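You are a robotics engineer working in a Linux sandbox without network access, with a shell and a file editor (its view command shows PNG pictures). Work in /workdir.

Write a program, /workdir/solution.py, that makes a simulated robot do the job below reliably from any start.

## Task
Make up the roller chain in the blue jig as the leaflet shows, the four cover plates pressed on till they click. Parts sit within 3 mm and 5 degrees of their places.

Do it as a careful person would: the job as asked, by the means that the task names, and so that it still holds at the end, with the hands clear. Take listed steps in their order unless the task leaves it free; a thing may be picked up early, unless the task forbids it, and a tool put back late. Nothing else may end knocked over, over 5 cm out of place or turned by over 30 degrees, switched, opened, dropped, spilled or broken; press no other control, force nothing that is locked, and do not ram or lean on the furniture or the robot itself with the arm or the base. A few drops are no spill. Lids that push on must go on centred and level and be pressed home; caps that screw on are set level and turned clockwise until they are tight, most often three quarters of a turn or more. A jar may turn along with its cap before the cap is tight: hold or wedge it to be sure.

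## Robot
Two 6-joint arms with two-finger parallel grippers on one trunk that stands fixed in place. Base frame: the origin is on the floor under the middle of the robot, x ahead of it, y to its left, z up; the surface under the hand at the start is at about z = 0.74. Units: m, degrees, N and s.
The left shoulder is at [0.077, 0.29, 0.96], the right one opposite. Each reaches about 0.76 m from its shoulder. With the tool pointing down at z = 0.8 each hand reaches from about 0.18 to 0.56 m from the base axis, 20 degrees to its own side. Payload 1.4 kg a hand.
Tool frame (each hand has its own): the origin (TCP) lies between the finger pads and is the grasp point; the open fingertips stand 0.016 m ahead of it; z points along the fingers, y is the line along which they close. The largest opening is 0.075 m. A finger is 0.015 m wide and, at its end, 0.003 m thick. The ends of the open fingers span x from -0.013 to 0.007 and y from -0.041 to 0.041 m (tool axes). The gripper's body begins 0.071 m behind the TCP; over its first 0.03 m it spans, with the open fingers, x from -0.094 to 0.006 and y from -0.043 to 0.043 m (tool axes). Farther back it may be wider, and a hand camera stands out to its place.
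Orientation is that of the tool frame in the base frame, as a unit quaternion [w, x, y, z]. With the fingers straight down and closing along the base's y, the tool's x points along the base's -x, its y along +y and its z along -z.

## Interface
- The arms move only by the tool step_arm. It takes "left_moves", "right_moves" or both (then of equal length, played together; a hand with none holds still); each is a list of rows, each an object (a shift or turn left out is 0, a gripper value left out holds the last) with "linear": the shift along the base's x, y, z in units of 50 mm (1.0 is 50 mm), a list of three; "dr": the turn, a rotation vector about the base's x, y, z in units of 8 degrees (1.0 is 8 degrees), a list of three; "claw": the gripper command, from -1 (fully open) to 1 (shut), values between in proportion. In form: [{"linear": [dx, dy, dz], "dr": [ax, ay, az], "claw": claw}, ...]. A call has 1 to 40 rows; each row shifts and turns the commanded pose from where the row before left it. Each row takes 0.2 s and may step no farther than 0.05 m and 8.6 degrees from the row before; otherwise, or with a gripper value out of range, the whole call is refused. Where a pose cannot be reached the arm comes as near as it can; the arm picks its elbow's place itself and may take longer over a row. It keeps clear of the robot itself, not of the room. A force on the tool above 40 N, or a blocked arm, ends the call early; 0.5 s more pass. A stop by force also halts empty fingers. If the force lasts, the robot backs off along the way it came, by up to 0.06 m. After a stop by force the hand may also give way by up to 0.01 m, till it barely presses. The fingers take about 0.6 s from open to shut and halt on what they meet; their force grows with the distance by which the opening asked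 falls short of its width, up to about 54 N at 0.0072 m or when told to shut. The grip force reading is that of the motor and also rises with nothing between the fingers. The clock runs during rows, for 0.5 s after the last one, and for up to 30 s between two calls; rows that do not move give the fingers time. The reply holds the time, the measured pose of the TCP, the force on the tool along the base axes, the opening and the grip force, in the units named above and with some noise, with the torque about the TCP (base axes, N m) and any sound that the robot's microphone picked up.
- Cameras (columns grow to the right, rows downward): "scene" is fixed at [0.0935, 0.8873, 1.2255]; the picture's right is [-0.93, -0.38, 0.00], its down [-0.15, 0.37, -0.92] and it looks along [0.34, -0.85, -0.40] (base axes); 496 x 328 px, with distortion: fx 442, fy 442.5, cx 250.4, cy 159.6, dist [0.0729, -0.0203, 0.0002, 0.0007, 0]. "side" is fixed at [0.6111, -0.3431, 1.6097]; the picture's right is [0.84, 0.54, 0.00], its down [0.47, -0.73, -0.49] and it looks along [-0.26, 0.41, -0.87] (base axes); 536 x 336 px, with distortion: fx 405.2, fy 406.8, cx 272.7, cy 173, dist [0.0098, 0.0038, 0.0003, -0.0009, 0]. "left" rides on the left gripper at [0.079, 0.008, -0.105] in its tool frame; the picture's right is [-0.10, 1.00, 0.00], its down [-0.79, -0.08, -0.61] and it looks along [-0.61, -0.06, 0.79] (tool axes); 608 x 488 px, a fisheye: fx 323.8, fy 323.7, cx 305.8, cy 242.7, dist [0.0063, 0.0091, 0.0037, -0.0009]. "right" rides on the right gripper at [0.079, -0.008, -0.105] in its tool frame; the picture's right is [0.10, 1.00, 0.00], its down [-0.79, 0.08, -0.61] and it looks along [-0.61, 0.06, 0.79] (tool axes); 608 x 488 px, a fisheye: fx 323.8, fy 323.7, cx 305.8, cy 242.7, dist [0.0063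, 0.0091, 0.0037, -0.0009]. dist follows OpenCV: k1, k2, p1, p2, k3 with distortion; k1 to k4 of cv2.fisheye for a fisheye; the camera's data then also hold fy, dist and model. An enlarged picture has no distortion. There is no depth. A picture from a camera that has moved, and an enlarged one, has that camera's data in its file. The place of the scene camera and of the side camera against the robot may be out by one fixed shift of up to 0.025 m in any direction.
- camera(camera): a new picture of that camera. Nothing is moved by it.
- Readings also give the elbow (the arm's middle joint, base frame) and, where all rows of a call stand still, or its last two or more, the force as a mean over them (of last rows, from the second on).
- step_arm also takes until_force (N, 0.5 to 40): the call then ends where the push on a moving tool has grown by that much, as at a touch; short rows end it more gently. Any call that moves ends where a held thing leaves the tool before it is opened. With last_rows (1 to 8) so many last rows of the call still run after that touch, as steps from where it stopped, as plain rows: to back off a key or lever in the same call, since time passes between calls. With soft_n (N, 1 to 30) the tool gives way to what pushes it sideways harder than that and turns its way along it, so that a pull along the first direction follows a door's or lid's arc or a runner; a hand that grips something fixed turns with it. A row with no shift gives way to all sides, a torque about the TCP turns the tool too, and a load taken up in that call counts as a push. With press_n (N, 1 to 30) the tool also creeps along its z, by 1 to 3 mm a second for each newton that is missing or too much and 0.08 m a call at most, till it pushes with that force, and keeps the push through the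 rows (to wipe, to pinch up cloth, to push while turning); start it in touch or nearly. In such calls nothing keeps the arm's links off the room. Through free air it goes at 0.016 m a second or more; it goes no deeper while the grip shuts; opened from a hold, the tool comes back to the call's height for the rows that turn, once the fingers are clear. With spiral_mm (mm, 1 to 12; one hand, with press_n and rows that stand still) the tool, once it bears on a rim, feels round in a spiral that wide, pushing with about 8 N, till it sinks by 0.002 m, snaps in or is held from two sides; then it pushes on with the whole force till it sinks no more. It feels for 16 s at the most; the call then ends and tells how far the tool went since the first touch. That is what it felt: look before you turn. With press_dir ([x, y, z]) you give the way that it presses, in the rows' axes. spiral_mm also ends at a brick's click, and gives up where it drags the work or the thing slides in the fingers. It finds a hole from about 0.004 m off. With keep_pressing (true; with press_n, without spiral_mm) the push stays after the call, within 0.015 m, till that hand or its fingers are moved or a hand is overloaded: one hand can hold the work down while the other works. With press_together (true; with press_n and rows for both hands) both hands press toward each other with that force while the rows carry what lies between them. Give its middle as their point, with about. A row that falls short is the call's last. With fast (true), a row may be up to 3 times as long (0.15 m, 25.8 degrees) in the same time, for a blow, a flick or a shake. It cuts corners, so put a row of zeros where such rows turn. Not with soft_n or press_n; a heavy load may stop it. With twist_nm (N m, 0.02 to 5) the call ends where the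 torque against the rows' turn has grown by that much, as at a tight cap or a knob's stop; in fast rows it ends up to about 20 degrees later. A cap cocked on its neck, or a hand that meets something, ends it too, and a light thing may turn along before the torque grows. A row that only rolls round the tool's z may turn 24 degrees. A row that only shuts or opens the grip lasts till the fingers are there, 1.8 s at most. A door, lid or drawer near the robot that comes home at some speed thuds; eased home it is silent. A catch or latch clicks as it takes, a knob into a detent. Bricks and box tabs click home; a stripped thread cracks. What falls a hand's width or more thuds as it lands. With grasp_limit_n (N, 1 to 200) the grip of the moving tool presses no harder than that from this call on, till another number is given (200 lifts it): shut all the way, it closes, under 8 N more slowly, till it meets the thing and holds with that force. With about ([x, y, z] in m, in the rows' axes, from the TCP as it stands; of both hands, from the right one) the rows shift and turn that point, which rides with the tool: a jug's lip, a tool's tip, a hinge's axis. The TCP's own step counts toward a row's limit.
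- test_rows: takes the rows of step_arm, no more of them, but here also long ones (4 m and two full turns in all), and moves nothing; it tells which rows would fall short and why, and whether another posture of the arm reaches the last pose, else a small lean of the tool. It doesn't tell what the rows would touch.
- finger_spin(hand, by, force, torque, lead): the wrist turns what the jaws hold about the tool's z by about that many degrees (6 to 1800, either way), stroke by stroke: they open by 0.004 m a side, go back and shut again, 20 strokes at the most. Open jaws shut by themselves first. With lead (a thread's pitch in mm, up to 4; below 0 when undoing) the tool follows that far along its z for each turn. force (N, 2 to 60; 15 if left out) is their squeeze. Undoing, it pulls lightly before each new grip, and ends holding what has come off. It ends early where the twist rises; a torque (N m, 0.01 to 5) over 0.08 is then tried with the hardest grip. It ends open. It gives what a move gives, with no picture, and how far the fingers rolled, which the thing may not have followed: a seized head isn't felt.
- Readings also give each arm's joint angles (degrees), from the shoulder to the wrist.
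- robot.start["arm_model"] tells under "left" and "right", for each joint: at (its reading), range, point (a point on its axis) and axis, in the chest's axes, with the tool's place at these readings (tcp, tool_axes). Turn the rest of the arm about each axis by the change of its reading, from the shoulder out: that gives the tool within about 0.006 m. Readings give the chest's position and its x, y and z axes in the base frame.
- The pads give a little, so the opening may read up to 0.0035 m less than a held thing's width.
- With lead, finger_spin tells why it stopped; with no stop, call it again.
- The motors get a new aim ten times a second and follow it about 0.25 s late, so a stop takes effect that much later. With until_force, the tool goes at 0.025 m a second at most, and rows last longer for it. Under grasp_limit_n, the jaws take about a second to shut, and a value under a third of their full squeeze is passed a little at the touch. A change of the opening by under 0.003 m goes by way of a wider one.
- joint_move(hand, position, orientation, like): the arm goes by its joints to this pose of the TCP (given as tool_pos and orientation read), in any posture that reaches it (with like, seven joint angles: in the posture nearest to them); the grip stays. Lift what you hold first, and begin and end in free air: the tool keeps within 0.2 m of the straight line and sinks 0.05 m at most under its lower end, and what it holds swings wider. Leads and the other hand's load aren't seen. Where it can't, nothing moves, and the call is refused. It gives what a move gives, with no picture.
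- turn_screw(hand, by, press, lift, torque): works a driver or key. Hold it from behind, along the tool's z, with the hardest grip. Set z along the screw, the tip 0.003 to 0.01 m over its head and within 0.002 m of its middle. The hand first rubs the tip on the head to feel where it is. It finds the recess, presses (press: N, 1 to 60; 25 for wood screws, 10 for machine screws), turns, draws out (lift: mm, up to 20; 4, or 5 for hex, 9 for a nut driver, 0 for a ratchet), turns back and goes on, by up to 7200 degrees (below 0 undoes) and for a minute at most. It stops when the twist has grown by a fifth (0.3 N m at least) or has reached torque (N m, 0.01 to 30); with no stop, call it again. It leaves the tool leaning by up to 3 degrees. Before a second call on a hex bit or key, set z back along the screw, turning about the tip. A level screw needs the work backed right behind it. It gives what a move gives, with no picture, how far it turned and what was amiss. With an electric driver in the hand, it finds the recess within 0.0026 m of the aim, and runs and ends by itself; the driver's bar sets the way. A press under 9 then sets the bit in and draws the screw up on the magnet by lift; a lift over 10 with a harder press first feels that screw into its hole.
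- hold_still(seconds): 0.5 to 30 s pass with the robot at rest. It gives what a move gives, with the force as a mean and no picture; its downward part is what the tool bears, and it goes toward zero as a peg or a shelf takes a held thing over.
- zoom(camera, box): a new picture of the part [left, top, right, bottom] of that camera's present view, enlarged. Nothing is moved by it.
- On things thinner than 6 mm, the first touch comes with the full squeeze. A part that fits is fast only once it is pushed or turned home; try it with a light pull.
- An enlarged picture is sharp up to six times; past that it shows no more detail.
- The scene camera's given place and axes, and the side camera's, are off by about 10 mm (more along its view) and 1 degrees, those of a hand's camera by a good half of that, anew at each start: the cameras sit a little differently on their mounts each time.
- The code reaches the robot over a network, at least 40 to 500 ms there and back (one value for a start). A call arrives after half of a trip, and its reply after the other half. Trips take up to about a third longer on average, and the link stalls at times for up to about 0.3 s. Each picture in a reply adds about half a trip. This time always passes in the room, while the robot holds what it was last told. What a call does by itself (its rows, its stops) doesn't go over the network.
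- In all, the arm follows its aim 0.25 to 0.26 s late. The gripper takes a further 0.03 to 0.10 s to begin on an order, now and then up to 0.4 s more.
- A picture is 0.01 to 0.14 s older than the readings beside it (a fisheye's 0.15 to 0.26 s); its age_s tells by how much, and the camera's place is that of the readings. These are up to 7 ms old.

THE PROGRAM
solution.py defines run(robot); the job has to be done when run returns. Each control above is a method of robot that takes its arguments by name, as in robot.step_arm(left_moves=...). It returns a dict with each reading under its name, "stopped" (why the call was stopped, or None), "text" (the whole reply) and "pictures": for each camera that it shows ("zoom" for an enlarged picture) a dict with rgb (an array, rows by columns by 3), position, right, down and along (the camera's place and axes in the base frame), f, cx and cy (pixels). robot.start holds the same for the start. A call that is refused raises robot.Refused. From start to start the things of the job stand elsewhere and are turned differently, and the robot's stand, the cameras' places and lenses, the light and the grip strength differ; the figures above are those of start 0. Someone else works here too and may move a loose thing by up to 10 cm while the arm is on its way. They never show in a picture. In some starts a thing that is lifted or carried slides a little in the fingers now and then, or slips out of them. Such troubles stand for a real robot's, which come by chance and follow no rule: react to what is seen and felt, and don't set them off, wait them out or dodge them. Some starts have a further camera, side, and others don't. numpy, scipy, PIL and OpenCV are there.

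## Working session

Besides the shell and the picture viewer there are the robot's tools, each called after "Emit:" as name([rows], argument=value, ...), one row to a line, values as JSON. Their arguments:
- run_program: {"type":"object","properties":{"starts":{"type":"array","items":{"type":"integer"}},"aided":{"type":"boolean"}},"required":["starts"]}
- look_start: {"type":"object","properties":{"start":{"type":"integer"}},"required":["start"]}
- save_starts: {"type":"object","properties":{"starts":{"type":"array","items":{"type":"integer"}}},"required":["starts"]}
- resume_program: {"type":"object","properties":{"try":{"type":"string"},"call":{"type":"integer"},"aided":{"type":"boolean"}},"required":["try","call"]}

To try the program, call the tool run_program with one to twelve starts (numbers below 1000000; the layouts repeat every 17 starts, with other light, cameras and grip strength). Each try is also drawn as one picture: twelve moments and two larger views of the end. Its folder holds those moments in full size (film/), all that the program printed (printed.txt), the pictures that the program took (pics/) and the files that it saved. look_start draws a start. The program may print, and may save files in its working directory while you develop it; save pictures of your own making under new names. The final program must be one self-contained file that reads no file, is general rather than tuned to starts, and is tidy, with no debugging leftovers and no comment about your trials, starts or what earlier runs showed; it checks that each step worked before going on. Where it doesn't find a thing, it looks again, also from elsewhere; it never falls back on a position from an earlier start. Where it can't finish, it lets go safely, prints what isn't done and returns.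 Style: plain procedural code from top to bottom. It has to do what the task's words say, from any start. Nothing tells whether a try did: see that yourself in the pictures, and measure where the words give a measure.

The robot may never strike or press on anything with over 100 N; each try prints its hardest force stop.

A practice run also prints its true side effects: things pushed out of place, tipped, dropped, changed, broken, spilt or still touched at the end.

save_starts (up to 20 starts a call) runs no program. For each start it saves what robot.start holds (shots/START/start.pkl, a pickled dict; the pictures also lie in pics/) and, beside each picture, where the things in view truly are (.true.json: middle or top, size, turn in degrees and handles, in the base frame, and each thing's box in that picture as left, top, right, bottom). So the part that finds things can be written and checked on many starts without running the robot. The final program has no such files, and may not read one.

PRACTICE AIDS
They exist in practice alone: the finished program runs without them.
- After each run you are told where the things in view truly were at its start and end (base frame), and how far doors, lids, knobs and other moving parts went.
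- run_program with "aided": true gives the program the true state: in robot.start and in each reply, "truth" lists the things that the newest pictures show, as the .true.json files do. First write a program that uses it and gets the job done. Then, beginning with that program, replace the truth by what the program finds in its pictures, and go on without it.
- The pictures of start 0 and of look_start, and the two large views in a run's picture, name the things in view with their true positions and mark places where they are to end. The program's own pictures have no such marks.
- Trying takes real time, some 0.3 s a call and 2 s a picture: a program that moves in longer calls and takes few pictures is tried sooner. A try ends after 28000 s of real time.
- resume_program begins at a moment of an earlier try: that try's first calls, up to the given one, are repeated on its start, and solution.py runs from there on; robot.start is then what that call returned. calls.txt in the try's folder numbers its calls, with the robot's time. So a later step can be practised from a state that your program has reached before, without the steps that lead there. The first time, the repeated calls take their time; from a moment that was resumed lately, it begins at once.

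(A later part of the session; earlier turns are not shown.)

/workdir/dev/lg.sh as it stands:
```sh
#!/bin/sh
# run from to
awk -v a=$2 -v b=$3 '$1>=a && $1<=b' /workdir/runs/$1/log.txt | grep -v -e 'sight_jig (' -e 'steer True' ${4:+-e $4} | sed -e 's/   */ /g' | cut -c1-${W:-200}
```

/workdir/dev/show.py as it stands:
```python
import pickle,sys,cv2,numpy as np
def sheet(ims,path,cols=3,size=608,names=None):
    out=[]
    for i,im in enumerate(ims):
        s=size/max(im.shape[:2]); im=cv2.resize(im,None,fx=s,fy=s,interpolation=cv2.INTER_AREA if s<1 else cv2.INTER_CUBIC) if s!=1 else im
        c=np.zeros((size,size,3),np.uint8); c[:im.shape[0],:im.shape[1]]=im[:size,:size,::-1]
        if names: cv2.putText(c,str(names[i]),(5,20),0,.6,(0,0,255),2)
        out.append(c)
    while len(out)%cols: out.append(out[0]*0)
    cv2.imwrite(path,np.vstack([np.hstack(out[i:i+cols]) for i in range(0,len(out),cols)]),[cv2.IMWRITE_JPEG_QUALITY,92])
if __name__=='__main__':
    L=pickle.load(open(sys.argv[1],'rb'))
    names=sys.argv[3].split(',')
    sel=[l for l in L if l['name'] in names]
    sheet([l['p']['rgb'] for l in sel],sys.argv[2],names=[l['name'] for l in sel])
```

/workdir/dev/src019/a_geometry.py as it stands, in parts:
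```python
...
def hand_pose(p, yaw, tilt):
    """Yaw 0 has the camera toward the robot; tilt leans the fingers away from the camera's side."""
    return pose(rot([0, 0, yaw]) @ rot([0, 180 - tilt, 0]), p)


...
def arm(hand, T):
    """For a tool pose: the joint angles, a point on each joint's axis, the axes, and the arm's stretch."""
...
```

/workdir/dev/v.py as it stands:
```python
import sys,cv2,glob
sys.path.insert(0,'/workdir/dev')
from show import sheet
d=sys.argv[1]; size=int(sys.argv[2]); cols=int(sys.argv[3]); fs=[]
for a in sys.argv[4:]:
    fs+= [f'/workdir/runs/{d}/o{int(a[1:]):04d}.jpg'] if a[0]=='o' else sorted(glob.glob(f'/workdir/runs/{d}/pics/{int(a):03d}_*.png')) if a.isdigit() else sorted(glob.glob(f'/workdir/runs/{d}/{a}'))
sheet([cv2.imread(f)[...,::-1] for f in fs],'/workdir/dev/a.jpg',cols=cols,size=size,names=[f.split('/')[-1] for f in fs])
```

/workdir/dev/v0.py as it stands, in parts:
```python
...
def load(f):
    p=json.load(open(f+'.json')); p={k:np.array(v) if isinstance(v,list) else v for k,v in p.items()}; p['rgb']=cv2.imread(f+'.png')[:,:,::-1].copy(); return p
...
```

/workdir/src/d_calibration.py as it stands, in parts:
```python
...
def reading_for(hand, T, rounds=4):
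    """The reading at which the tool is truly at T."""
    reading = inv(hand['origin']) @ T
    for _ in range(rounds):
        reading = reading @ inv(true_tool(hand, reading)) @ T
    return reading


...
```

View /workdir/dev/a.jpg

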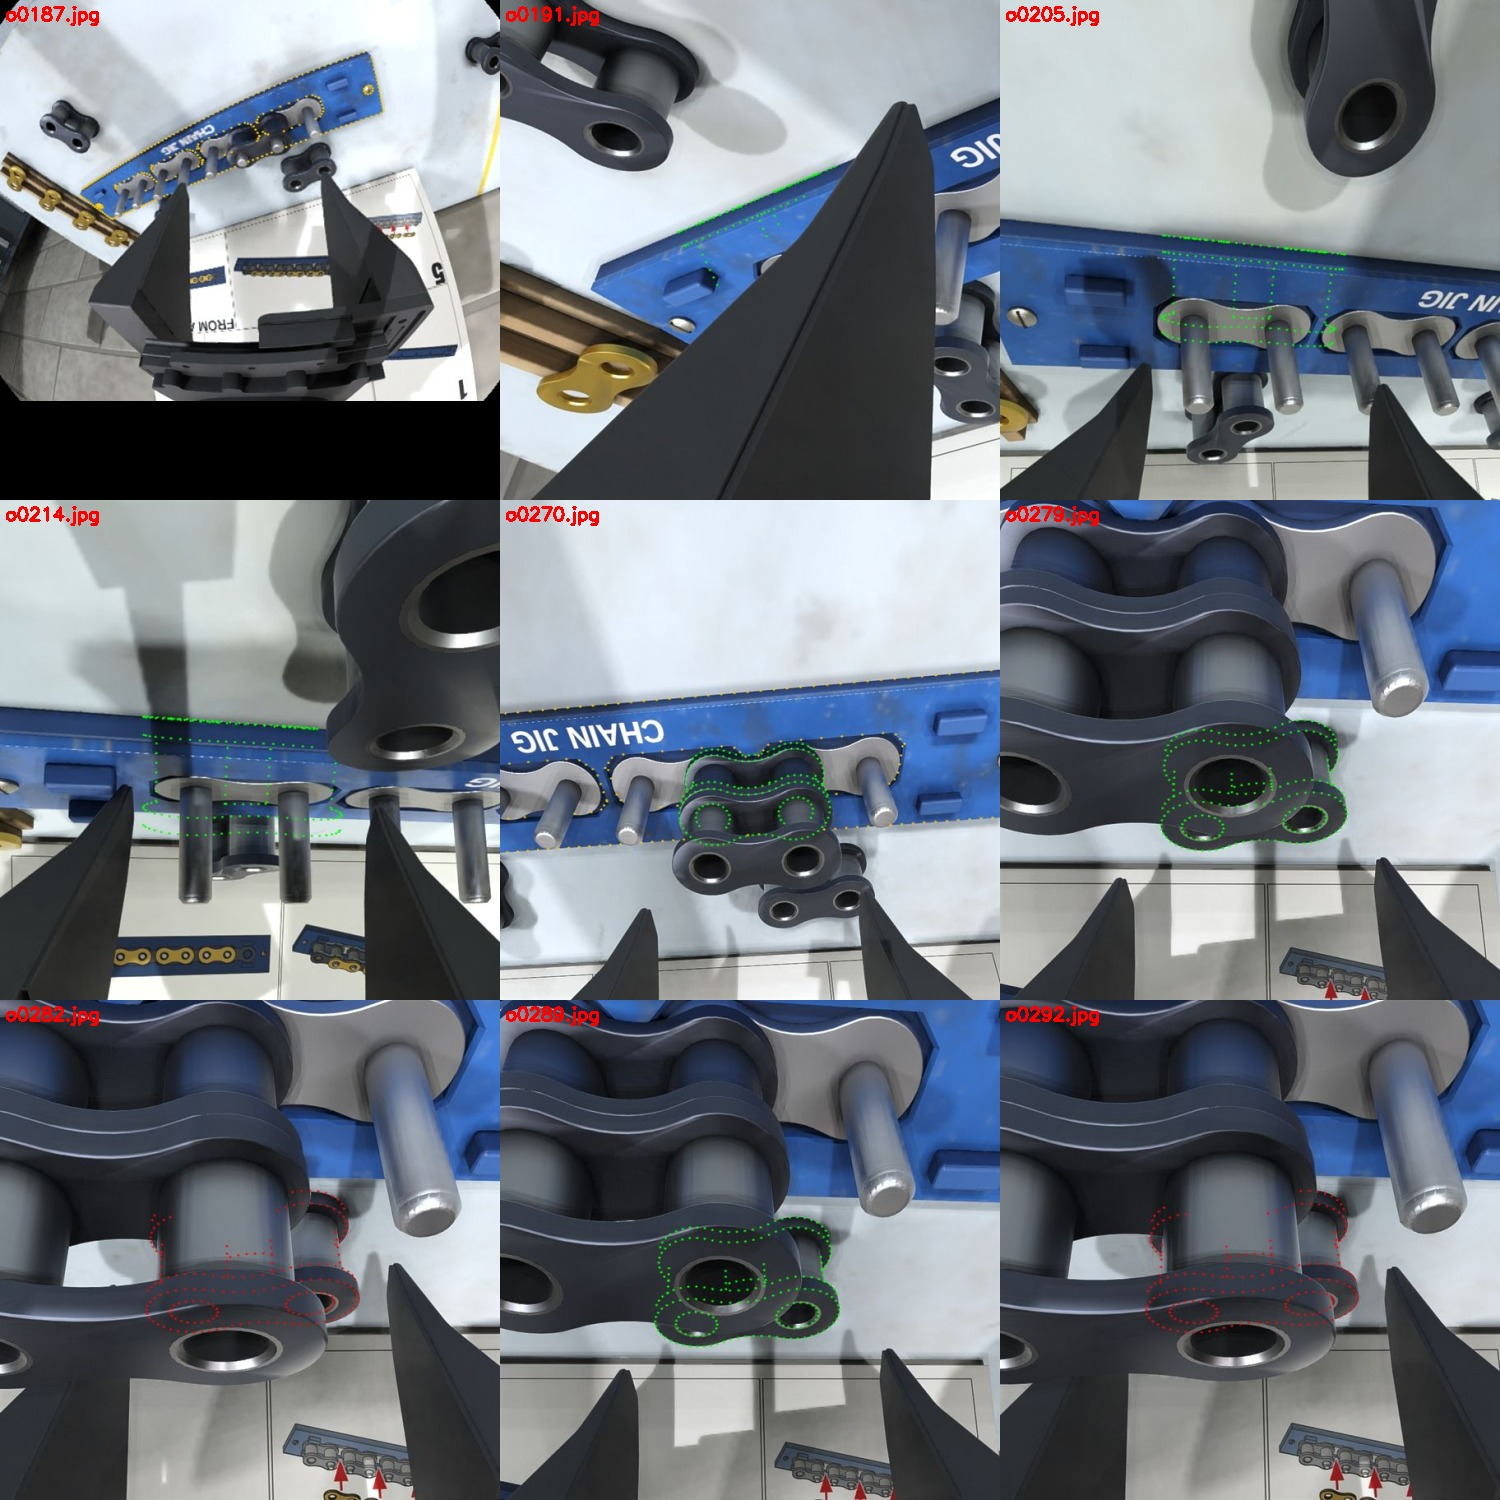

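```bash
cd /workdir && W=170 dev/lg.sh 023_start6 305 372 | grep -v 'check_seated $'; python3 dev/v.py 023_start6 500 3 o315 o317 o318 o334 o336 o364 o367
```

```text
 305 475.0 <check_seated True (-0.1 -127.7 9.4|-0.4 -0.7 179.9) 0.29 0.75
 305 475.0 <put_in True
 305 475.0 take right cover plate (-160.3 -277.4 15.6|0.0 -0.1 8.0) tilt 35 width 58
 307 479.6 <update_map c(-156,-276,14) c(-99,-271,14) c(-41,-266,14) c(12,-261,15)
 309 484.2 <refit True (-156.7 -276.2 14.5|0.1 0.3 7.6) 0.82 0.82
 311 485.8 <refit True (-156.9 -276.3 14.2|0.2 0.3 7.7) 0.80 0.80
 312 487.6 <take True width 56.2
 312 487.6 put_in -96
 313 490.1 DROP cover plate (-125.0 -215.5 85.0|-0.0 0.2 5.4)
 315 491.9 <sight_held None width 0.0
 315 491.9 <put_in False
 315 491.9 seek cover plate [-129.4 -216.2 -143.1 -246.3 -156.9 -276.3]
 317 493.9 <update_map c(-99,-271,13) c(-41,-266,13) c(12,-261,15)
 317 493.9 <find_fallen 0.48(-113,-265,4 l14) 0.35(-140,-255,2 l6) 0.23(-124,-231,0 l8)
 318 493.9 <refit False (-113.4 -265.8 2.5|-11.1 9.5 91.6) 0.39 0.39 0.43 0.43
 320 498.7 <update_map c(-99,-271,13) c(-40,-266,13) c(13,-262,16)
 320 498.7 <find_fallen 0.47(-111,-264,4 l11) 0.34(-149,-249,2 l20) 0.22(-129,-227,2 l21)
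 321 498.7 <refit False (-111.6 -264.5 2.5|-9.9 5.4 86.4) 0.39 0.39 0.41 0.41
 323 503.6 <update_map c(-99,-271,14) c(-42,-266,14) c(13,-262,16)
 323 503.6 <find_fallen 0.45(-111,-262,5 l11) 0.38(-138,-250,2 l10) 0.23(-125,-227,1 l21)
 324 503.6 <refit False (-111.3 -263.0 3.1|-5.4 10.4 86.1) 0.40 0.40 0.42 0.42
 324 503.6 inspect 
 327 513.0 <check_seated True (-0.7 64.1 10.4|-0.3 0.6 -0.6) 0.35 0.76
 329 515.8 <check_seated True (-0.5 0.4 10.4|-0.2 -0.8 -179.8) 0.32 0.78
 331 518.9 <check_seated True (-1.0 128.8 10.4|0.3 -0.5 179.3) 0.69 0.75
 334 527.8 <sight_jig None 0.24 0.26 0.25 0.25
 334 527.8 <check_seated False (-0.5 -64.5 10.2|0.0 0.9 0.8) 0.24
 334 527.8 seek roller link [ -0.3 -64.5]
 336 531.6 <update_map c(-99,-271,14) c(-40,-266,13) c(16,-261,14)
 336 531.6 <find_fallen 0.43(-60,-256,15 l82) 0.42(2,-252,11 l76) 0.37(-22,-129,26 l9)
 339 541.0 <check_seated True (-0.2 -127.6 9.4|-0.5 -0.7 -179.9) 0.29 0.73
 339 541.0 survey 
 342 549.2 <update_map c(-99,-271,14) c(-40,-266,13) c(16,-261,14)
 342 549.2 <find_fallen 0.56(-265,-102,18 l88) 0.52(-244,-83,13 l88) 0.43(-24,145,25 l88)
 343 549.2 <refit True (-253.5 -93.5 25.4|-3.3 -89.8 17.7) 0.23 0.49 0.24 0.51
 344 549.2 <refit True (-230.4 -77.8 12.9|6.3 -89.7 24.9) 0.48 0.47 0.48 0.48
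 345 549.2 <refit False (-38.8 144.9 25.4|8.7 87.7 1.0) 0.28 0.30 0.28 0.30
 347 560.4 <update_map c(-99,-271,14) c(-40,-266,13) c(16,-261,14)
 347 560.4 <find_fallen 0.47(-14,172,24 l80) 0.40(-50,345,12 l69) 0.39(7,344,15 l68)
 348 560.4 <refit False (-13.1 186.2 22.0|-2.6 -80.6 84.4) 0.33 0.34 0.35 0.33
 350 569.2 <update_map c(-99,-271,14) c(-40,-266,13) c(16,-261,14)
 350 569.2 <find_fallen 0.54(-17,170,26 l76) 0.51(-235,56,11 l89) 0.42(-212,5,15 l78)
 351 569.2 <refit False (-17.3 184.9 22.8|0.8 -76.3 88.4) 0.28 0.28 0.36 0.32
 352 569.2 <refit False (-249.4 53.6 11.7|1.0 89.1 13.8) 0.41 0.41 0.41 0.41
 354 579.6 <update_map c(-99,-271,14) c(-40,-266,13) c(16,-261,14)
 354 579.6 <find_fallen 0.58(-265,-114,15 l88) 0.57(-253,-149,17 l88) 0.53(-253,146,23 l67)
 355 579.6 <refit True (-251.3 -107.9 19.5|5.4 -89.5 18.2) 0.52 0.52 0.52 0.52
 356 579.6 <refit True (-240.2 -141.8 20.4|14.9 -88.9 18.0) 0.55 0.55 0.49 0.49
 357 579.6 <refit True (-265.4 146.7 16.3|9.9 67.4 4.5) 0.47 0.47 0.47 0.47
 359 588.6 <update_map c(-99,-271,14) c(-40,-266,13) c(16,-261,14)
 359 588.6 <find_fallen 0.59(-229,-164,15 l87) 0.58(-230,-85,13 l88) 0.45(-230,-115,12 l88)
 360 588.6 <refit False (-244.3 -165.1 14.3|3.9 87.3 0.5) 0.13 0.37 0.10 0.25
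 361 588.6 <refit False (-245.0 -85.4 13.1|-1.1 88.0 1.1) 0.35 0.44 0.44 0.29
 362 588.6 <refit False (-244.5 -116.1 11.6|9.6 87.8 1.1) 0.37 0.36 0.37 0.37
 364 599.8 <update_map c(-99,-271,14) c(-40,-266,13) c(16,-261,14)
 364 599.8 <find_fallen 0.61(-18,176,26 l60) 0.44(-19,358,11 l86) 0.41(86,348,9 l88)
 365 599.8 <refit True (-14.5 187.3 15.6|7.5 -60.0 85.2) 0.57 0.59 0.58 0.60
 365 599.8 take left roller link (-14.5 187.3 15.6|7.5 -60.0 85.2) tilt 5 width 58
 367 615.6 <update_map c(-99,-271,14) c(-40,-266,13) c(16,-261,14)
 367 615.6 <take False width 74.8
 367 615.6 seek roller link [-12.4 166.3]
 369 621.5 <update_map c(-99,-271,14) c(-40,-266,13) c(16,-261,14)
 369 621.5 <find_fallen 0.48(-21,173,26 l83) 0.40(-23,24,25 l7) 0.29(-13,196,11 l80)
 370 621.5 <refit True (-20.5 187.4 24.4|17.6 -79.3 87.3) 0.46 0.35 0.43 0.48
 370 621.5 inspect 
 372 630.0 <check_seated True (-1.0 64.1 10.6|-0.2 0.7 -0.5) 0.34 0.77[ WARN:0@0.008] global loadsave.cpp:275 findDecoder imread_('/workdir/runs/023_start6/o0315.jpg'): can't open/read file: check file path/integrity
Traceback (most recent call last):
  File "/workdir/dev/v.py", line 7, in <module>
    sheet([cv2.imread(f)[...,::-1] for f in fs],'/workdir/dev/a.jpg',cols=cols,size=size,names=[f.split('/')[-1] for f in fs])
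           ~~~~~~~~~~~~~^^^^^^^^^^
TypeError: 'NoneType' object is not subscriptable
```

View /workdir/dev/a.jpg

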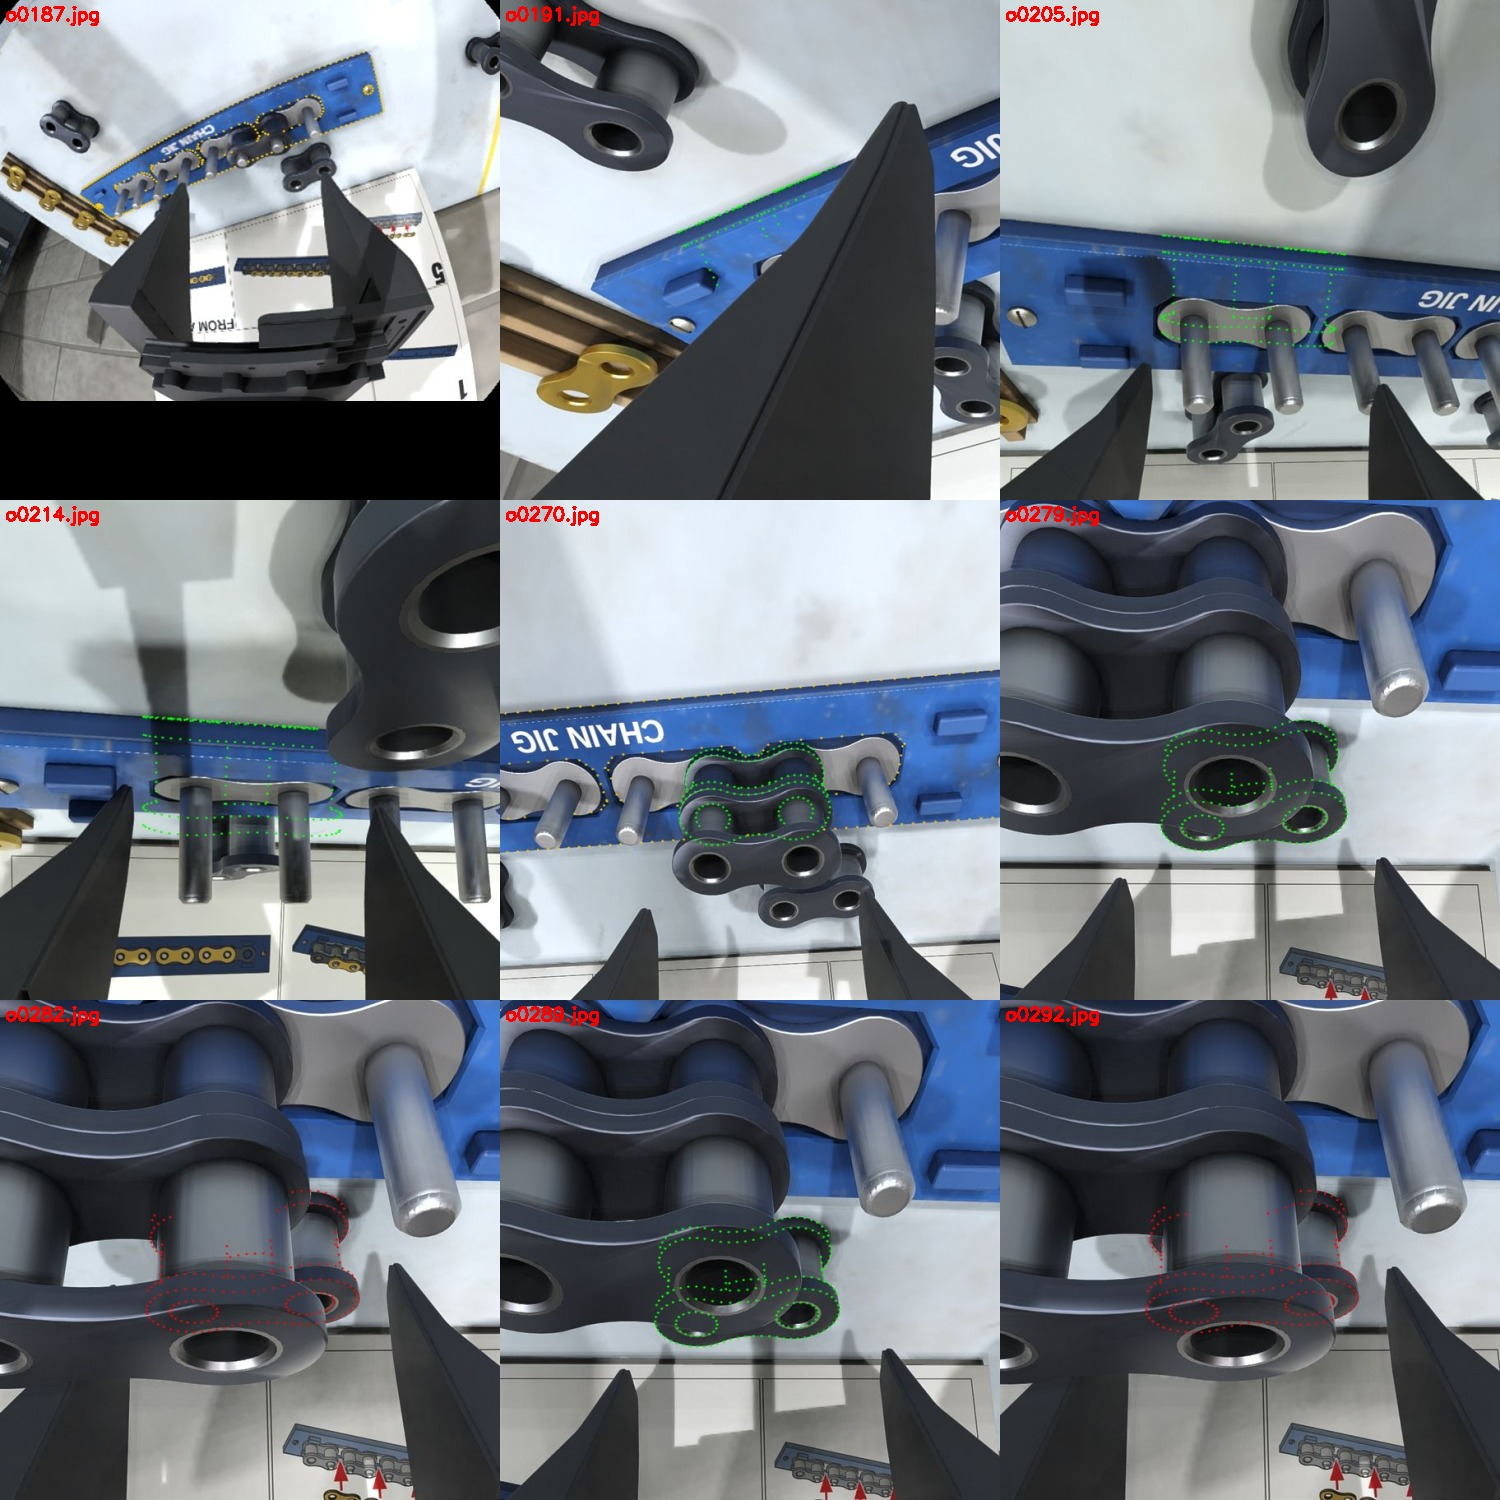

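```bash
cd /workdir && python3 dev/v.py 023_start6 500 3 o317 o318 o321 o334 o336 o365
```

```text
(no output)
```

View /workdir/dev/a.jpg

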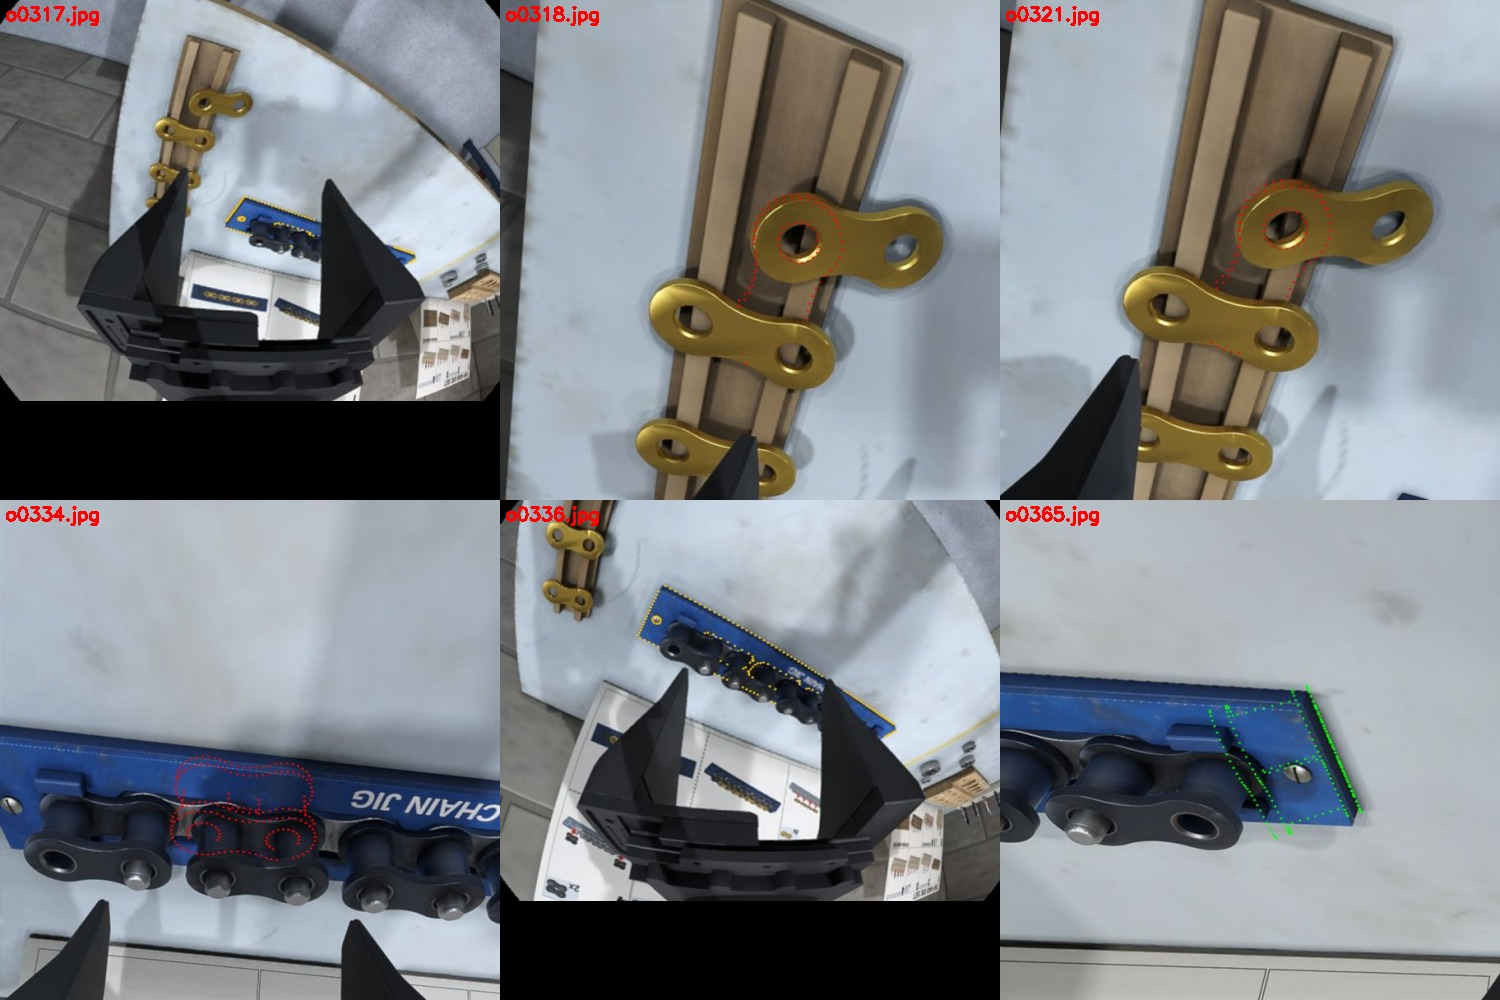

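```bash
cd /workdir && awk '$1>=305 && $1<=342' runs/023_start6/log.txt | grep -e sight_jig -e steer | cut -c1-150; sed -n '332,336p' runs/023_start6/calls.txt | cut -c1-250; ls runs/023_start6/pics | sed -n '1,3p'; ls runs/023_start6/pics | wc -l
```

```text
 307  479.6    <sight_jig (-0.5 0.2 0.2|-0.1 0.0 0.0) 0.65 0.65 0.65 0.65
 308  484.2    <steer True miss [ 0.2 -0.3 -1.2 -0.1  0.1 -0.1]
 310  485.8    <steer True miss [-0.7  0.1 -0.3 -0.0  0.1 -0.1]
 317  493.9    <sight_jig (0.5 -0.0 -0.6|-0.0 0.1 -0.0) 0.66 0.66 0.66 0.66
 320  498.7    <sight_jig (0.3 -0.0 0.0|0.0 0.0 -0.0) 0.67 0.67 0.67 0.67
 323  503.6    <sight_jig (-0.2 0.1 0.6|0.1 0.0 0.0) 0.69 0.69 0.69 0.69
 334  527.8      <sight_jig None 0.24 0.26 0.25 0.25
 342  549.2    <sight_jig (0.7 -1.7 0.0|-0.2 -0.1 -0.2) 0.60 0.60 0.60 0.60
332 523.8 s step_arm
333 527.8 s step_arm
334 528.0 s zoom
335 531.6 s step_arm
336 531.7 s camera
000_left.json
000_left.png
000_right.json
494
```

```bash
cd /workdir && ls runs/023_start6/pics | grep -n . | sed -n '300,330p' | tr '\n' ' '; cat dev/common.py | head -40; cat dev/res.py
```

```text
300:435_zoom.png 301:437_left.json 302:437_left.png 303:438_zoom.json 304:438_zoom.png 305:439_zoom.json 306:439_zoom.png 307:440_zoom.json 308:440_zoom.png 309:442_left.json 310:442_left.png 311:443_zoom.json 312:443_zoom.png 313:445_zoom.json 314:445_zoom.png 315:446_zoom.json 316:446_zoom.png 317:448_left.json 318:448_left.png 319:449_zoom.json 320:449_zoom.png 321:450_zoom.json 322:450_zoom.png 323:451_zoom.json 324:451_zoom.png 325:453_left.json 326:453_left.png 327:454_zoom.json 328:454_zoom.png 329:456_left.json 330:456_left.png import pickle,glob,json,sys,time
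sys.path.insert(0,'/workdir/dev')
for f in sorted(glob.glob('/workdir/src/[a-y]_*.py')): exec(compile(open(f).read(),f,'exec'))
from show import sheet
np.set_printoptions(suppress=True,linewidth=200,precision=2,floatmode='fixed',sign=' ')
def ray(p,uv):
    q=(np.array(uv,float)-[p['cx'],p['cy']])/[p['f'],p.get('fy',p['f'])]
    if p.get('model')=='fisheye':
        r=norm(q); t=r
        for _ in range(8): t=r/np.polyval([*p['dist'][::-1],1],t*t)
        return np.r_[q/r*np.sin(t),np.cos(t)]
    return unit(np.r_[q,1])
def shot(k): return pickle.load(open(f'/workdir/shots/{k}/start.pkl','rb'))
JIGS=[(485,60),(535,60),(535,60),(535,60),(485,10),(535,60),(585,60),(535,-90),(585,10),(485,10),(535,60),(485,60),(535,-40),(535,10),(485,-40),(485,10),(485,10)]
def truth(k):
    out={}
    for f in glob.glob(f'/workdir/shots/{k%17}/pics/*.true.json'):
        for t in json.load(open(f))['things']: out[(t['name'],tuple(t['centre']))]=t
    return list(out.values())
def dots(p,T,E,im=None,scale=1,col=(255,0,0),r=14):
    im=cv2.resize(p['rgb'],None,fx=scale,fy=scale,interpolation=cv2.INTER_CUBIC) if im is None else im
    if len(E):
        for q in project(p,T,E)[0]:
            if abs(q).max()<5000: cv2.circle(im,tuple(np.round(((q+.5)*scale-.5)*16).astype(int).tolist()),r,col,-1,cv2.LINE_AA,4)
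    return im
def pedges(p,kind,T): return visible(p,T,part_edges(kind,eye_in(p,T)),np.zeros((0,5)))
def unpack(p):
    if 'jpg' in p: p['rgb']=cv2.imdecode(p.pop('jpg'),1)
    return p
def bundle(views,model,names,widths=(2,2,1.5,1.5,1.2,1.2,1.2),show=True,damp=2.):
    for w in widths:
        A=np.eye(len(names))*damp; b=np.zeros(len(names)); G={}; sc=[]
        for i,v in enumerate(views):
            p,T=v['p'],v['T']; E,ok=model(v,T); v['score']=0
            if ok.sum()<20: continue
            uv,n=project(p,T,E[ok]); where,s=edge_peaks(p['smooth'],uv,n,int(3*w)+2)
            J=[((project(p,nudged(T,d),E[ok])[0]-uv)*n).sum(1)/1e-3 for d in np.eye(6)*1e-3]
            for k in names:
                D[k]+=1e-4; e=model(v,T)[0]; D[k]-=1e-4
                J.append(((project(p,T,e[ok])[0]-uv)*n).sum(1)/1e-4 if len(e)==len(E) else np.zeros(ok.sum()))

# ---- resume: picks the saved state that matches robot.start
import glob as _glob
def _restore(robot):
    best=None
    for f in _glob.glob('/workdir/runs/*/state*.pkl'):
        if not any('/%s_'%r in f for r in _RUNS): continue
        s=_pickle.load(open(f,'rb'))
        d=sum(norm(gap(h['reading'],tool_reading(robot.start,h['name']))) for h in s['hands'])
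        if best is None or d<best[0]: best=d,f,s
    d,f,s=best; print('resumed',f[14:],'%.2f'%d)
    for h,l in zip(s['hands'],s['lens']):
        h['lens']=dict(l,rgb=np.zeros((488,608,3),np.uint8))
        for k,v in new_hand.__defaults_new__.items(): h.setdefault(k,v)
    return s['hands'],s['things']
new_hand.__defaults_new__={}
def _plan(hands,things):
    kind,places,later=[(kind, empty, list(later)) for kind, places, later in STEPS if (empty := empty_places(kind, places, things))][0]
    return next_move(hands,kind,places,later,things)
```

```bash
cd /workdir && ls runs/023_start6/pics | grep -E '^33[1-9]'; cat runs/023_start6/pics/334_zoom.json; echo; cat runs/023_start6/pics/339_zoom.json; echo; cat runs/023_start6/pics/329_zoom.json; cat > dev/t1.py <<'E'
exec(open('/workdir/dev/common.py').read())
s=pickle.load(open('/workdir/runs/023_start6/state0305.pkl','rb'))
for h in s['hands']:
    print(h['name'],h['errors'])
h=s['hands'][1]
for n in (334,339):
    j=json.load(open('/workdir/runs/023_start6/pics/%03d_zoom.json'%n)); j['position']=np.array(j['position'])
T=hand_pose([-10,-64,100],0,25); r=reading_for(h,T); print(r[:3,3],arm('right',r)[0],arm('right',r)[3])
print((r@h['given_mount'])[:3,3])
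E
python3 dev/t1.py
```

```text
333_zoom.json
333_zoom.png
337_zoom.json
337_zoom.png


left [ -0.07  -0.82   1.04   0.48   1.10   1.66   0.72  -0.40   0.38   0.64  11.66 -14.77   1.81   0.05  -0.14   3.47   0.72  -0.43   0.19   0.40   0.37   0.21]
right [-1.28  0.37 -0.26  1.78  2.50 -0.85  0.51 -0.19  0.06  0.32 39.89 11.63  0.70 -0.31 -0.24 -0.42 -0.80  0.73  1.08 -0.59  0.52 -0.17]cat: runs/023_start6/pics/334_zoom.json: No such file or directory
cat: runs/023_start6/pics/339_zoom.json: No such file or directory
cat: runs/023_start6/pics/329_zoom.json: No such file or directory
Traceback (most recent call last):
  File "/workdir/dev/t1.py", line 7, in <module>
    j=json.load(open('/workdir/runs/023_start6/pics/%03d_zoom.json'%n)); j['position']=np.array(j['position'])
                ~~~~^^^^^^^^^^^^^^^^^^^^^^^^^^^^^^^^^^^^^^^^^^^^^^^^^^
FileNotFoundError: [Errno 2] No such file or directory: '/workdir/runs/023_start6/pics/334_zoom.json'
```

```bash
cd /workdir && cat > dev/t1.py <<'E'
exec(open('/workdir/dev/common.py').read())
def picfor(run,n):
    o=cv2.resize(cv2.imread(f'/workdir/runs/{run}/o{n:04d}.jpg'),(32,32),interpolation=cv2.INTER_AREA).astype(float)
    fs=glob.glob(f'/workdir/runs/{run}/pics/*.png')
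    f=min(fs,key=lambda f:abs(cv2.resize(cv2.imread(f),(32,32),interpolation=cv2.INTER_AREA)-o).mean())
    j=json.load(open(f[:-3]+'json')); return f,j
s=pickle.load(open('/workdir/runs/023_start6/state0305.pkl','rb'))
h=s['hands'][1]
for n,y in ((334,-64),(339,-128)):
    f,j=picfor('023_start6',n); print(f,j)
    T=hand_pose([-10,y,100],0,25); r=reading_for(h,T); print(r[:3,3],arm('right',r)[0],arm('right',r)[3])
    print((r@h['given_mount'])[:3,3])
E
python3 dev/t1.py
```

```text
/workdir/runs/023_start6/pics/377_zoom.png {'position': [0.441, -0.0055, 0.9058], 'right': [-0.0648, 0.9966, -0.0506], 'down': [0.3917, 0.072, 0.9173], 'along': [0.9178, 0.0397, -0.3951], 'f': 550.5, 'cx': 266.2, 'cy': 553.6, 'age_s': 0.23}
[ 572.82    6.58  850.92] [ 33.22  76.26  13.80  65.88 -15.97  30.81] 528.1932127744311
[ 452.92    1.40  904.50]
/workdir/runs/023_start6/pics/382_zoom.png {'position': [0.4533, -0.0642, 0.9013], 'right': [-0.0668, 0.9958, -0.0622], 'down': [0.411, 0.0842, 0.9078], 'along': [0.9092, 0.035, -0.4149], 'f': 555.9, 'cx': 280.7, 'cy': 543.9, 'age_s': 0.211}
[573.12 -58.77 849.49] [ 27.36  59.63  46.44  48.73 -13.75  25.26] 495.50594459215176
[453.35 -63.53 903.39]
```

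```bash
cd /workdir && W=150 dev/lg.sh 023_start12 95 216 | grep -v -e 'check_seated' -e '<refit' -e 'update_map' | head -60
```

```text
 96 168.1 <move touch miss [-1.3 0.2 -2.9 0.1 0.6 -0.1] F [0.2, 1.0, 1.3]
 98 170.7 <put_down True
 99 175.2 take right pin link (-90.0 70.1 0.0|0.0 0.0 -0.0) tilt 20 width 42
 106 186.3 <take True width 40.6
 106 186.3 put_in -32
 108 190.4 <sight_held in jig (-1.6 -31.4 26.0|-0.1 0.3 -0.4) hold (8.8 0.3 37.3|-20.0) 0.83 0.26
 110 192.1 <sight_held in jig (-1.3 -31.7 12.9|-0.2 0.2 0.0) hold (8.8 0.3 37.3|-19.8) 0.86 0.28
 113 197.4 <move touch miss [-1.1 -0.8 -1.9 -0.2 0.4 -0.2] F [-1.9, -0.5, -0.1]
 114 197.4 <sight_held in jig (0.1 -32.1 6.1|-0.0 -0.1 0.0) hold (8.8 0.3 37.4|-19.9) 0.78 0.43
 117 200.7 <put_in True
 117 200.7 survey 
 120 208.4 <find_fallen 0.55(-14,41,59 l6) 0.51(-240,98,9 l101) 0.49(-247,-1,8 l89)
 125 218.6 <find_fallen 0.56(-53,129,10 l117) 0.55(-54,100,10 l117) 0.46(-8,204,11 l118)
 130 227.4 <find_fallen 0.66(-236,398,8 l96) 0.66(-236,425,7 l96) 0.64(-236,362,7 l96)
 135 236.6 <find_fallen 0.45(-240,-27,10 l105) 0.45(-242,20,13 l99) 0.41(-241,363,10 l99)
 139 246.2 <find_fallen 0.72(13,30,30 l0) 0.50(-56,132,12 l120) 0.46(-54,65,9 l122)
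 141 261.9 take right pin link (13.9 30.2 10.7|-0.1 -0.6 164.5) tilt 25 width 10
 151 276.8 <steer False miss [-2.0 -0.7 -2.8 -0.0 0.2 0.0]
 159 283.8 <take True width 9.0
 159 283.8 put_down (-90.0 29.9 0.1|0.2 -0.1 -140.0)
 163 291.2 <sight_held in jig (-90.6 31.5 12.6|0.2 0.3 -140.4) hold (1.2 7.9 47.4|-24.7) 0.79 0.84
 165 295.0 <move touch miss [-0.3 -1.3 -1.8 -0.4 0.2 -0.0] F [-0.8, -0.5, -0.2]
 167 297.8 <put_down True
 167 297.8 inspect 
 175 316.5 take right pin link (-90.0 29.9 0.0|0.0 0.0 -140.0) tilt 25 width 42
 182 327.5 <take True width 40.6
 182 327.5 put_in 32
 183 331.3 DROP pin link (1.1 32.0 29.0|-0.0 -0.0 179.9)
 185 333.3 <sight_held None width 0.0
 185 333.3 <put_in False
 185 333.3 seek pin link [ -4.1 33.0 -47.8 32.1 -91.4 31.2]
 187 336.1 <find_fallen 0.62(-50,-95,6 l111) 0.51(149,-122,9 l93) 0.46(-13,38,19 l120)
 192 345.6 <find_fallen 0.67(47,38,8 l118) 0.67(-53,-137,9 l119) 0.60(-54,-82,11 l119)
 193 345.6 inspect 
 201 369.9 take right pin link (27.4 33.0 21.9|1.1 122.5 16.4) tilt 35 width 58
 211 385.4 <take True width 56.5
 211 385.4 put_down (-147.0 52.7 22.6|-0.0 117.5 100.0)
 212 390.8 !! {} None ['heard: thud'] F [-1.5, -1.4, 0.3] w 0.0632
 212 390.8 DROP pin link (-146.8 52.4 71.4|0.1 117.6 100.0)
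 214 392.8 <put_down False
 214 392.8 seek pin link [-145.6 49.1 -51.8 42.7 42.0 36.4]
 216 396.2 <find_fallen 0.55(-27,107,47 l107) 0.52(-236,148,8 l95) 0.48(-236,97,9 l96)
```

```bash
cd /workdir && W=150 dev/lg.sh 023_start9 181 400 | grep -v -e 'check_seated $' -e '<refit' -e 'update_map' -e 'steer' | head -90
```

```text
 181 334.4 DROP roller link (3.0 63.9 66.3|-0.1 -0.1 0.0)
 183 336.5 <sight_held None width 0.0
 183 336.5 <put_in False
 183 336.5 seek roller link [ -0.3 63.9 -39.9 114.1 -79.6 164.3]
 185 339.3 <find_fallen 0.58(-24,42,25 l69) 0.51(-24,-86,23 l68) 0.48(-24,-118,25 l69)
 190 348.9 <find_fallen 0.42(-31,167,51 l88) 0.38(-21,105,22 l5) 0.38(9,56,49 l68)
 193 357.2 <find_fallen 0.48(-16,171,25 l75) 0.39(15,51,56 l79) 0.25(20,82,52 l81)
 194 357.2 inspect 
 196 365.6 <check_seated True (0.6 96.6 6.4|-0.3 0.4 179.9) 0.25 0.69
 198 368.0 <check_seated True (-0.5 32.7 6.7|-0.0 0.1 0.2) 0.42 0.69
 201 376.5 <check_seated True (0.0 -32.1 6.7|-0.2 0.6 -0.5) 0.30 0.71
 203 379.1 <check_seated True (-0.7 -96.6 6.7|-0.2 0.6 0.0) 0.77 0.73
 204 383.5 take left roller link (-165.3 -28.0 0.6|0.1 0.1 -13.6) tilt 5 width 58
 211 395.5 <take True width 56.9
 211 395.5 put_in 64
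 213 399.6 <sight_held in jig (-1.2 61.5 71.2|-0.2 0.6 -1.5) hold (-0.0 0.3 36.1|-5.3) 0.78 0.32
 217 404.9 <sight_held in jig (-2.4 66.5 40.7|0.9 1.1 -1.2) hold (0.0 0.3 36.1|-5.3) 0.75 0.41
 220 410.9 <move touch miss [-0.2 -0.2 0.2 0.0 0.2 -0.1] F [1.4, -0.3, -0.9]
 221 410.9 <sight_held in jig (-0.3 66.1 40.7|0.1 0.0 -1.1) hold (0.1 0.3 36.0|-5.4) 0.74 0.23
 225 416.6 <check_seated False (-3.8 67.0 9.3|-0.2 0.6 1.7) 0.36 0.36
 225 416.6 <put_in False
 225 416.6 inspect 
 227 420.0 <sight_jig None 0.26 0.39 0.39 0.25
 227 420.0 <check_seated False (0.6 96.6 6.4|-0.3 0.4 179.9) 0.16
 227 420.0 seek pin link [ 0.5 96.5]
 229 423.3 <find_fallen 0.77(34,96,11 l104) 0.52(-15,-105,48 l111) 0.49(0,162,20 l93)
 232 433.7 <check_seated False (-0.5 32.7 6.7|-0.0 0.1 0.2) 0.21 0.13
 232 433.7 seek pin link [-0.4 32.7]
 234 437.3 <find_fallen 0.57(-50,138,9 l109) 0.53(92,75,10 l100) 0.44(-49,-70,7 l109)
 240 454.4 <check_seated True (0.1 -32.1 6.6|-0.3 0.5 -0.6) 0.34 0.72
 242 456.9 <check_seated True (-0.7 -96.6 6.7|-0.2 0.4 -0.2) 0.76 0.74
 243 464.4 take left roller link (-4.4 67.8 10.3|-0.1 1.0 2.0) tilt 15 width 26
 251 479.2 <take True width 25.0
 251 479.2 put_down (-89.9 50.0 0.2|-0.4 0.1 128.0)
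 256 491.3 <sight_held in jig (-89.9 50.1 14.0|-0.2 0.4 127.6) hold (21.0 -4.7 31.4|-14.7) 0.78 0.80
 259 497.0 <move touch miss [-1.0 0.9 -2.6 0.2 0.5 0.1] F [0.3, -1.0, 1.2]
 261 500.2 <put_down True
 261 500.2 inspect 
 264 508.0 <check_seated True (-0.0 -32.1 6.7|-0.4 0.6 -0.8) 0.29 0.71
 266 510.4 <check_seated True (-0.7 -96.6 6.7|-0.2 0.5 -0.1) 0.76 0.73
 267 517.0 take left pin link (15.7 96.0 18.5|-0.3 106.9 0.2) tilt 15 width 42
 274 528.9 <take True width 40.8
 274 528.9 put_down (-146.7 -71.4 16.2|0.0 106.9 -100.0)
 278 540.6 <sight_jig None 0.00 0.00 0.00 0.00
 278 540.6 <sight_held in jig (-145.2 -71.2 29.7|-0.1 107.8 -99.2) hold (26.6 -0.0 -4.7|-123.3) 0.70
 280 544.8 <move touch miss [-0.7 1.7 -3.2 0.5 0.3 -0.1] F [-1.4, 0.8, 1.8]
 282 547.8 <put_down True
 282 547.8 inspect 
 285 557.2 <check_seated True (-0.1 -32.1 6.7|-0.3 0.5 -0.5) 0.29 0.71
 287 560.2 <check_seated True (-0.8 -96.6 6.8|-0.3 0.4 -0.2) 0.76 0.75
 287 560.2 take right pin link (-146.7 -71.4 16.2|0.0 106.9 -100.0) tilt 52 width 58
 296 578.9 <take True width 56.4
 296 578.9 put_down (-142.5 -96.3 8.6|-0.0 29.9 140.0)
 300 589.6 <sight_jig None 0.00 0.00 0.00 0.00
 300 589.6 <sight_held in jig (-141.9 -97.7 22.3|-0.4 30.1 140.0) hold (0.3 0.3 9.1|55.0) 0.78
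 302 593.6 <move touch miss [-1.6 -0.1 -3.2 -0.1 0.3 0.1] F [0.2, 0.9, 1.4]
 304 596.5 <put_down True
 305 600.6 take left pin link (-142.5 -96.3 0.0|0.0 0.0 140.0) tilt 10 width 42
 320 623.0 <take True width 40.9
 320 623.0 put_in 32
 322 627.8 <sight_held in jig (-2.5 33.2 22.6|-0.1 -0.5 -180.0) hold (2.5 0.2 35.8|-9.7) 0.83 0.75
 326 632.7 <sight_held in jig (0.2 32.7 12.8|-0.0 -0.1 -179.8) hold (2.5 0.2 35.8|-9.7) 0.78 0.35
 333 644.2 <move touch miss [-0.6 0.2 -2.6 0.4 0.4 -0.0] F [1.1, -0.8, -0.5]
 334 644.2 <sight_held in jig (-0.0 32.2 7.3|0.3 0.0 -179.9) hold (2.3 0.2 36.0|-9.8) 0.72 0.50
 337 647.9 <check_seated True (0.3 32.6 6.4|0.2 -0.4 179.9) 0.78 0.77
 337 647.9 <put_in True
 337 647.9 survey 
 339 651.8 <find_fallen 0.57(92,73,11 l100) 0.54(-55,29,11 l122) 0.54(-56,97,12 l122)
 344 662.6 <find_fallen 0.53(94,76,11 l93) 0.45(-5,200,9 l112) 0.45(-49,93,8 l109)
 349 673.4 <find_fallen 0.58(-51,90,8 l117) 0.55(-53,126,11 l117) 0.51(-52,156,10 l118)
 354 684.7 <find_fallen 0.59(-234,162,7 l93) 0.56(-236,-54,8 l91) 0.50(-57,-26,10 l124)
 359 695.5 <find_fallen 0.61(-49,100,6 l109) 0.56(-49,57,5 l110) 0.55(40,30,8 l120)
 362 695.5 take left pin link (21.0 32.8 22.5|-0.4 120.4 -0.7) tilt 25 width 42
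 370 718.8 <take True width 40.5
 370 718.8 put_down (-147.0 -73.2 24.2|-0.0 120.4 -100.0)
 375 731.4 <sight_jig None 0.00 0.00 0.00 0.00
 375 731.4 <sight_held in jig (-144.9 -71.3 38.7|0.4 120.4 -99.0) hold (20.0 0.2 -15.9|-145.3) 0.90
 377 735.9 <move touch miss [-0.8 1.2 -2.4 0.3 0.3 0.1] F [-0.4, 1.4, 1.3]
 379 739.0 <put_down True
 380 746.8 take right pin link (-147.0 -73.2 24.2|-0.0 120.4 -100.0) tilt 15 width 58
 385 756.3 <take False width 75.1
 385 756.3 seek pin link [-147.6 -76.6]
 387 759.3 <find_fallen 0.69(-152,-94,13 l103) 0.60(-237,-128,9 l97) 0.57(-237,-54,8 l97)
 388 759.3 take right pin link (-149.1 -75.1 17.4|1.3 -103.0 81.0) tilt 52 width 58
 395 780.9 <take True width 56.3
 395 780.9 put_down (-143.4 -95.6 8.5|-0.0 -26.0 -40.0)
 399 791.7 <sight_jig None 0.00 0.00 0.00 0.00
 399 791.7 <sight_held in jig (-144.0 -98.1 21.5|-0.7 -26.2 -39.6) hold (-1.1 0.3 10.2|51.4) 0.75
```

```bash
cd /workdir && python3 dev/v.py 023_start9 500 3 o185 o196 o198 o213 o217 o221 o225 o227 o229
```

```text
(no output)
```

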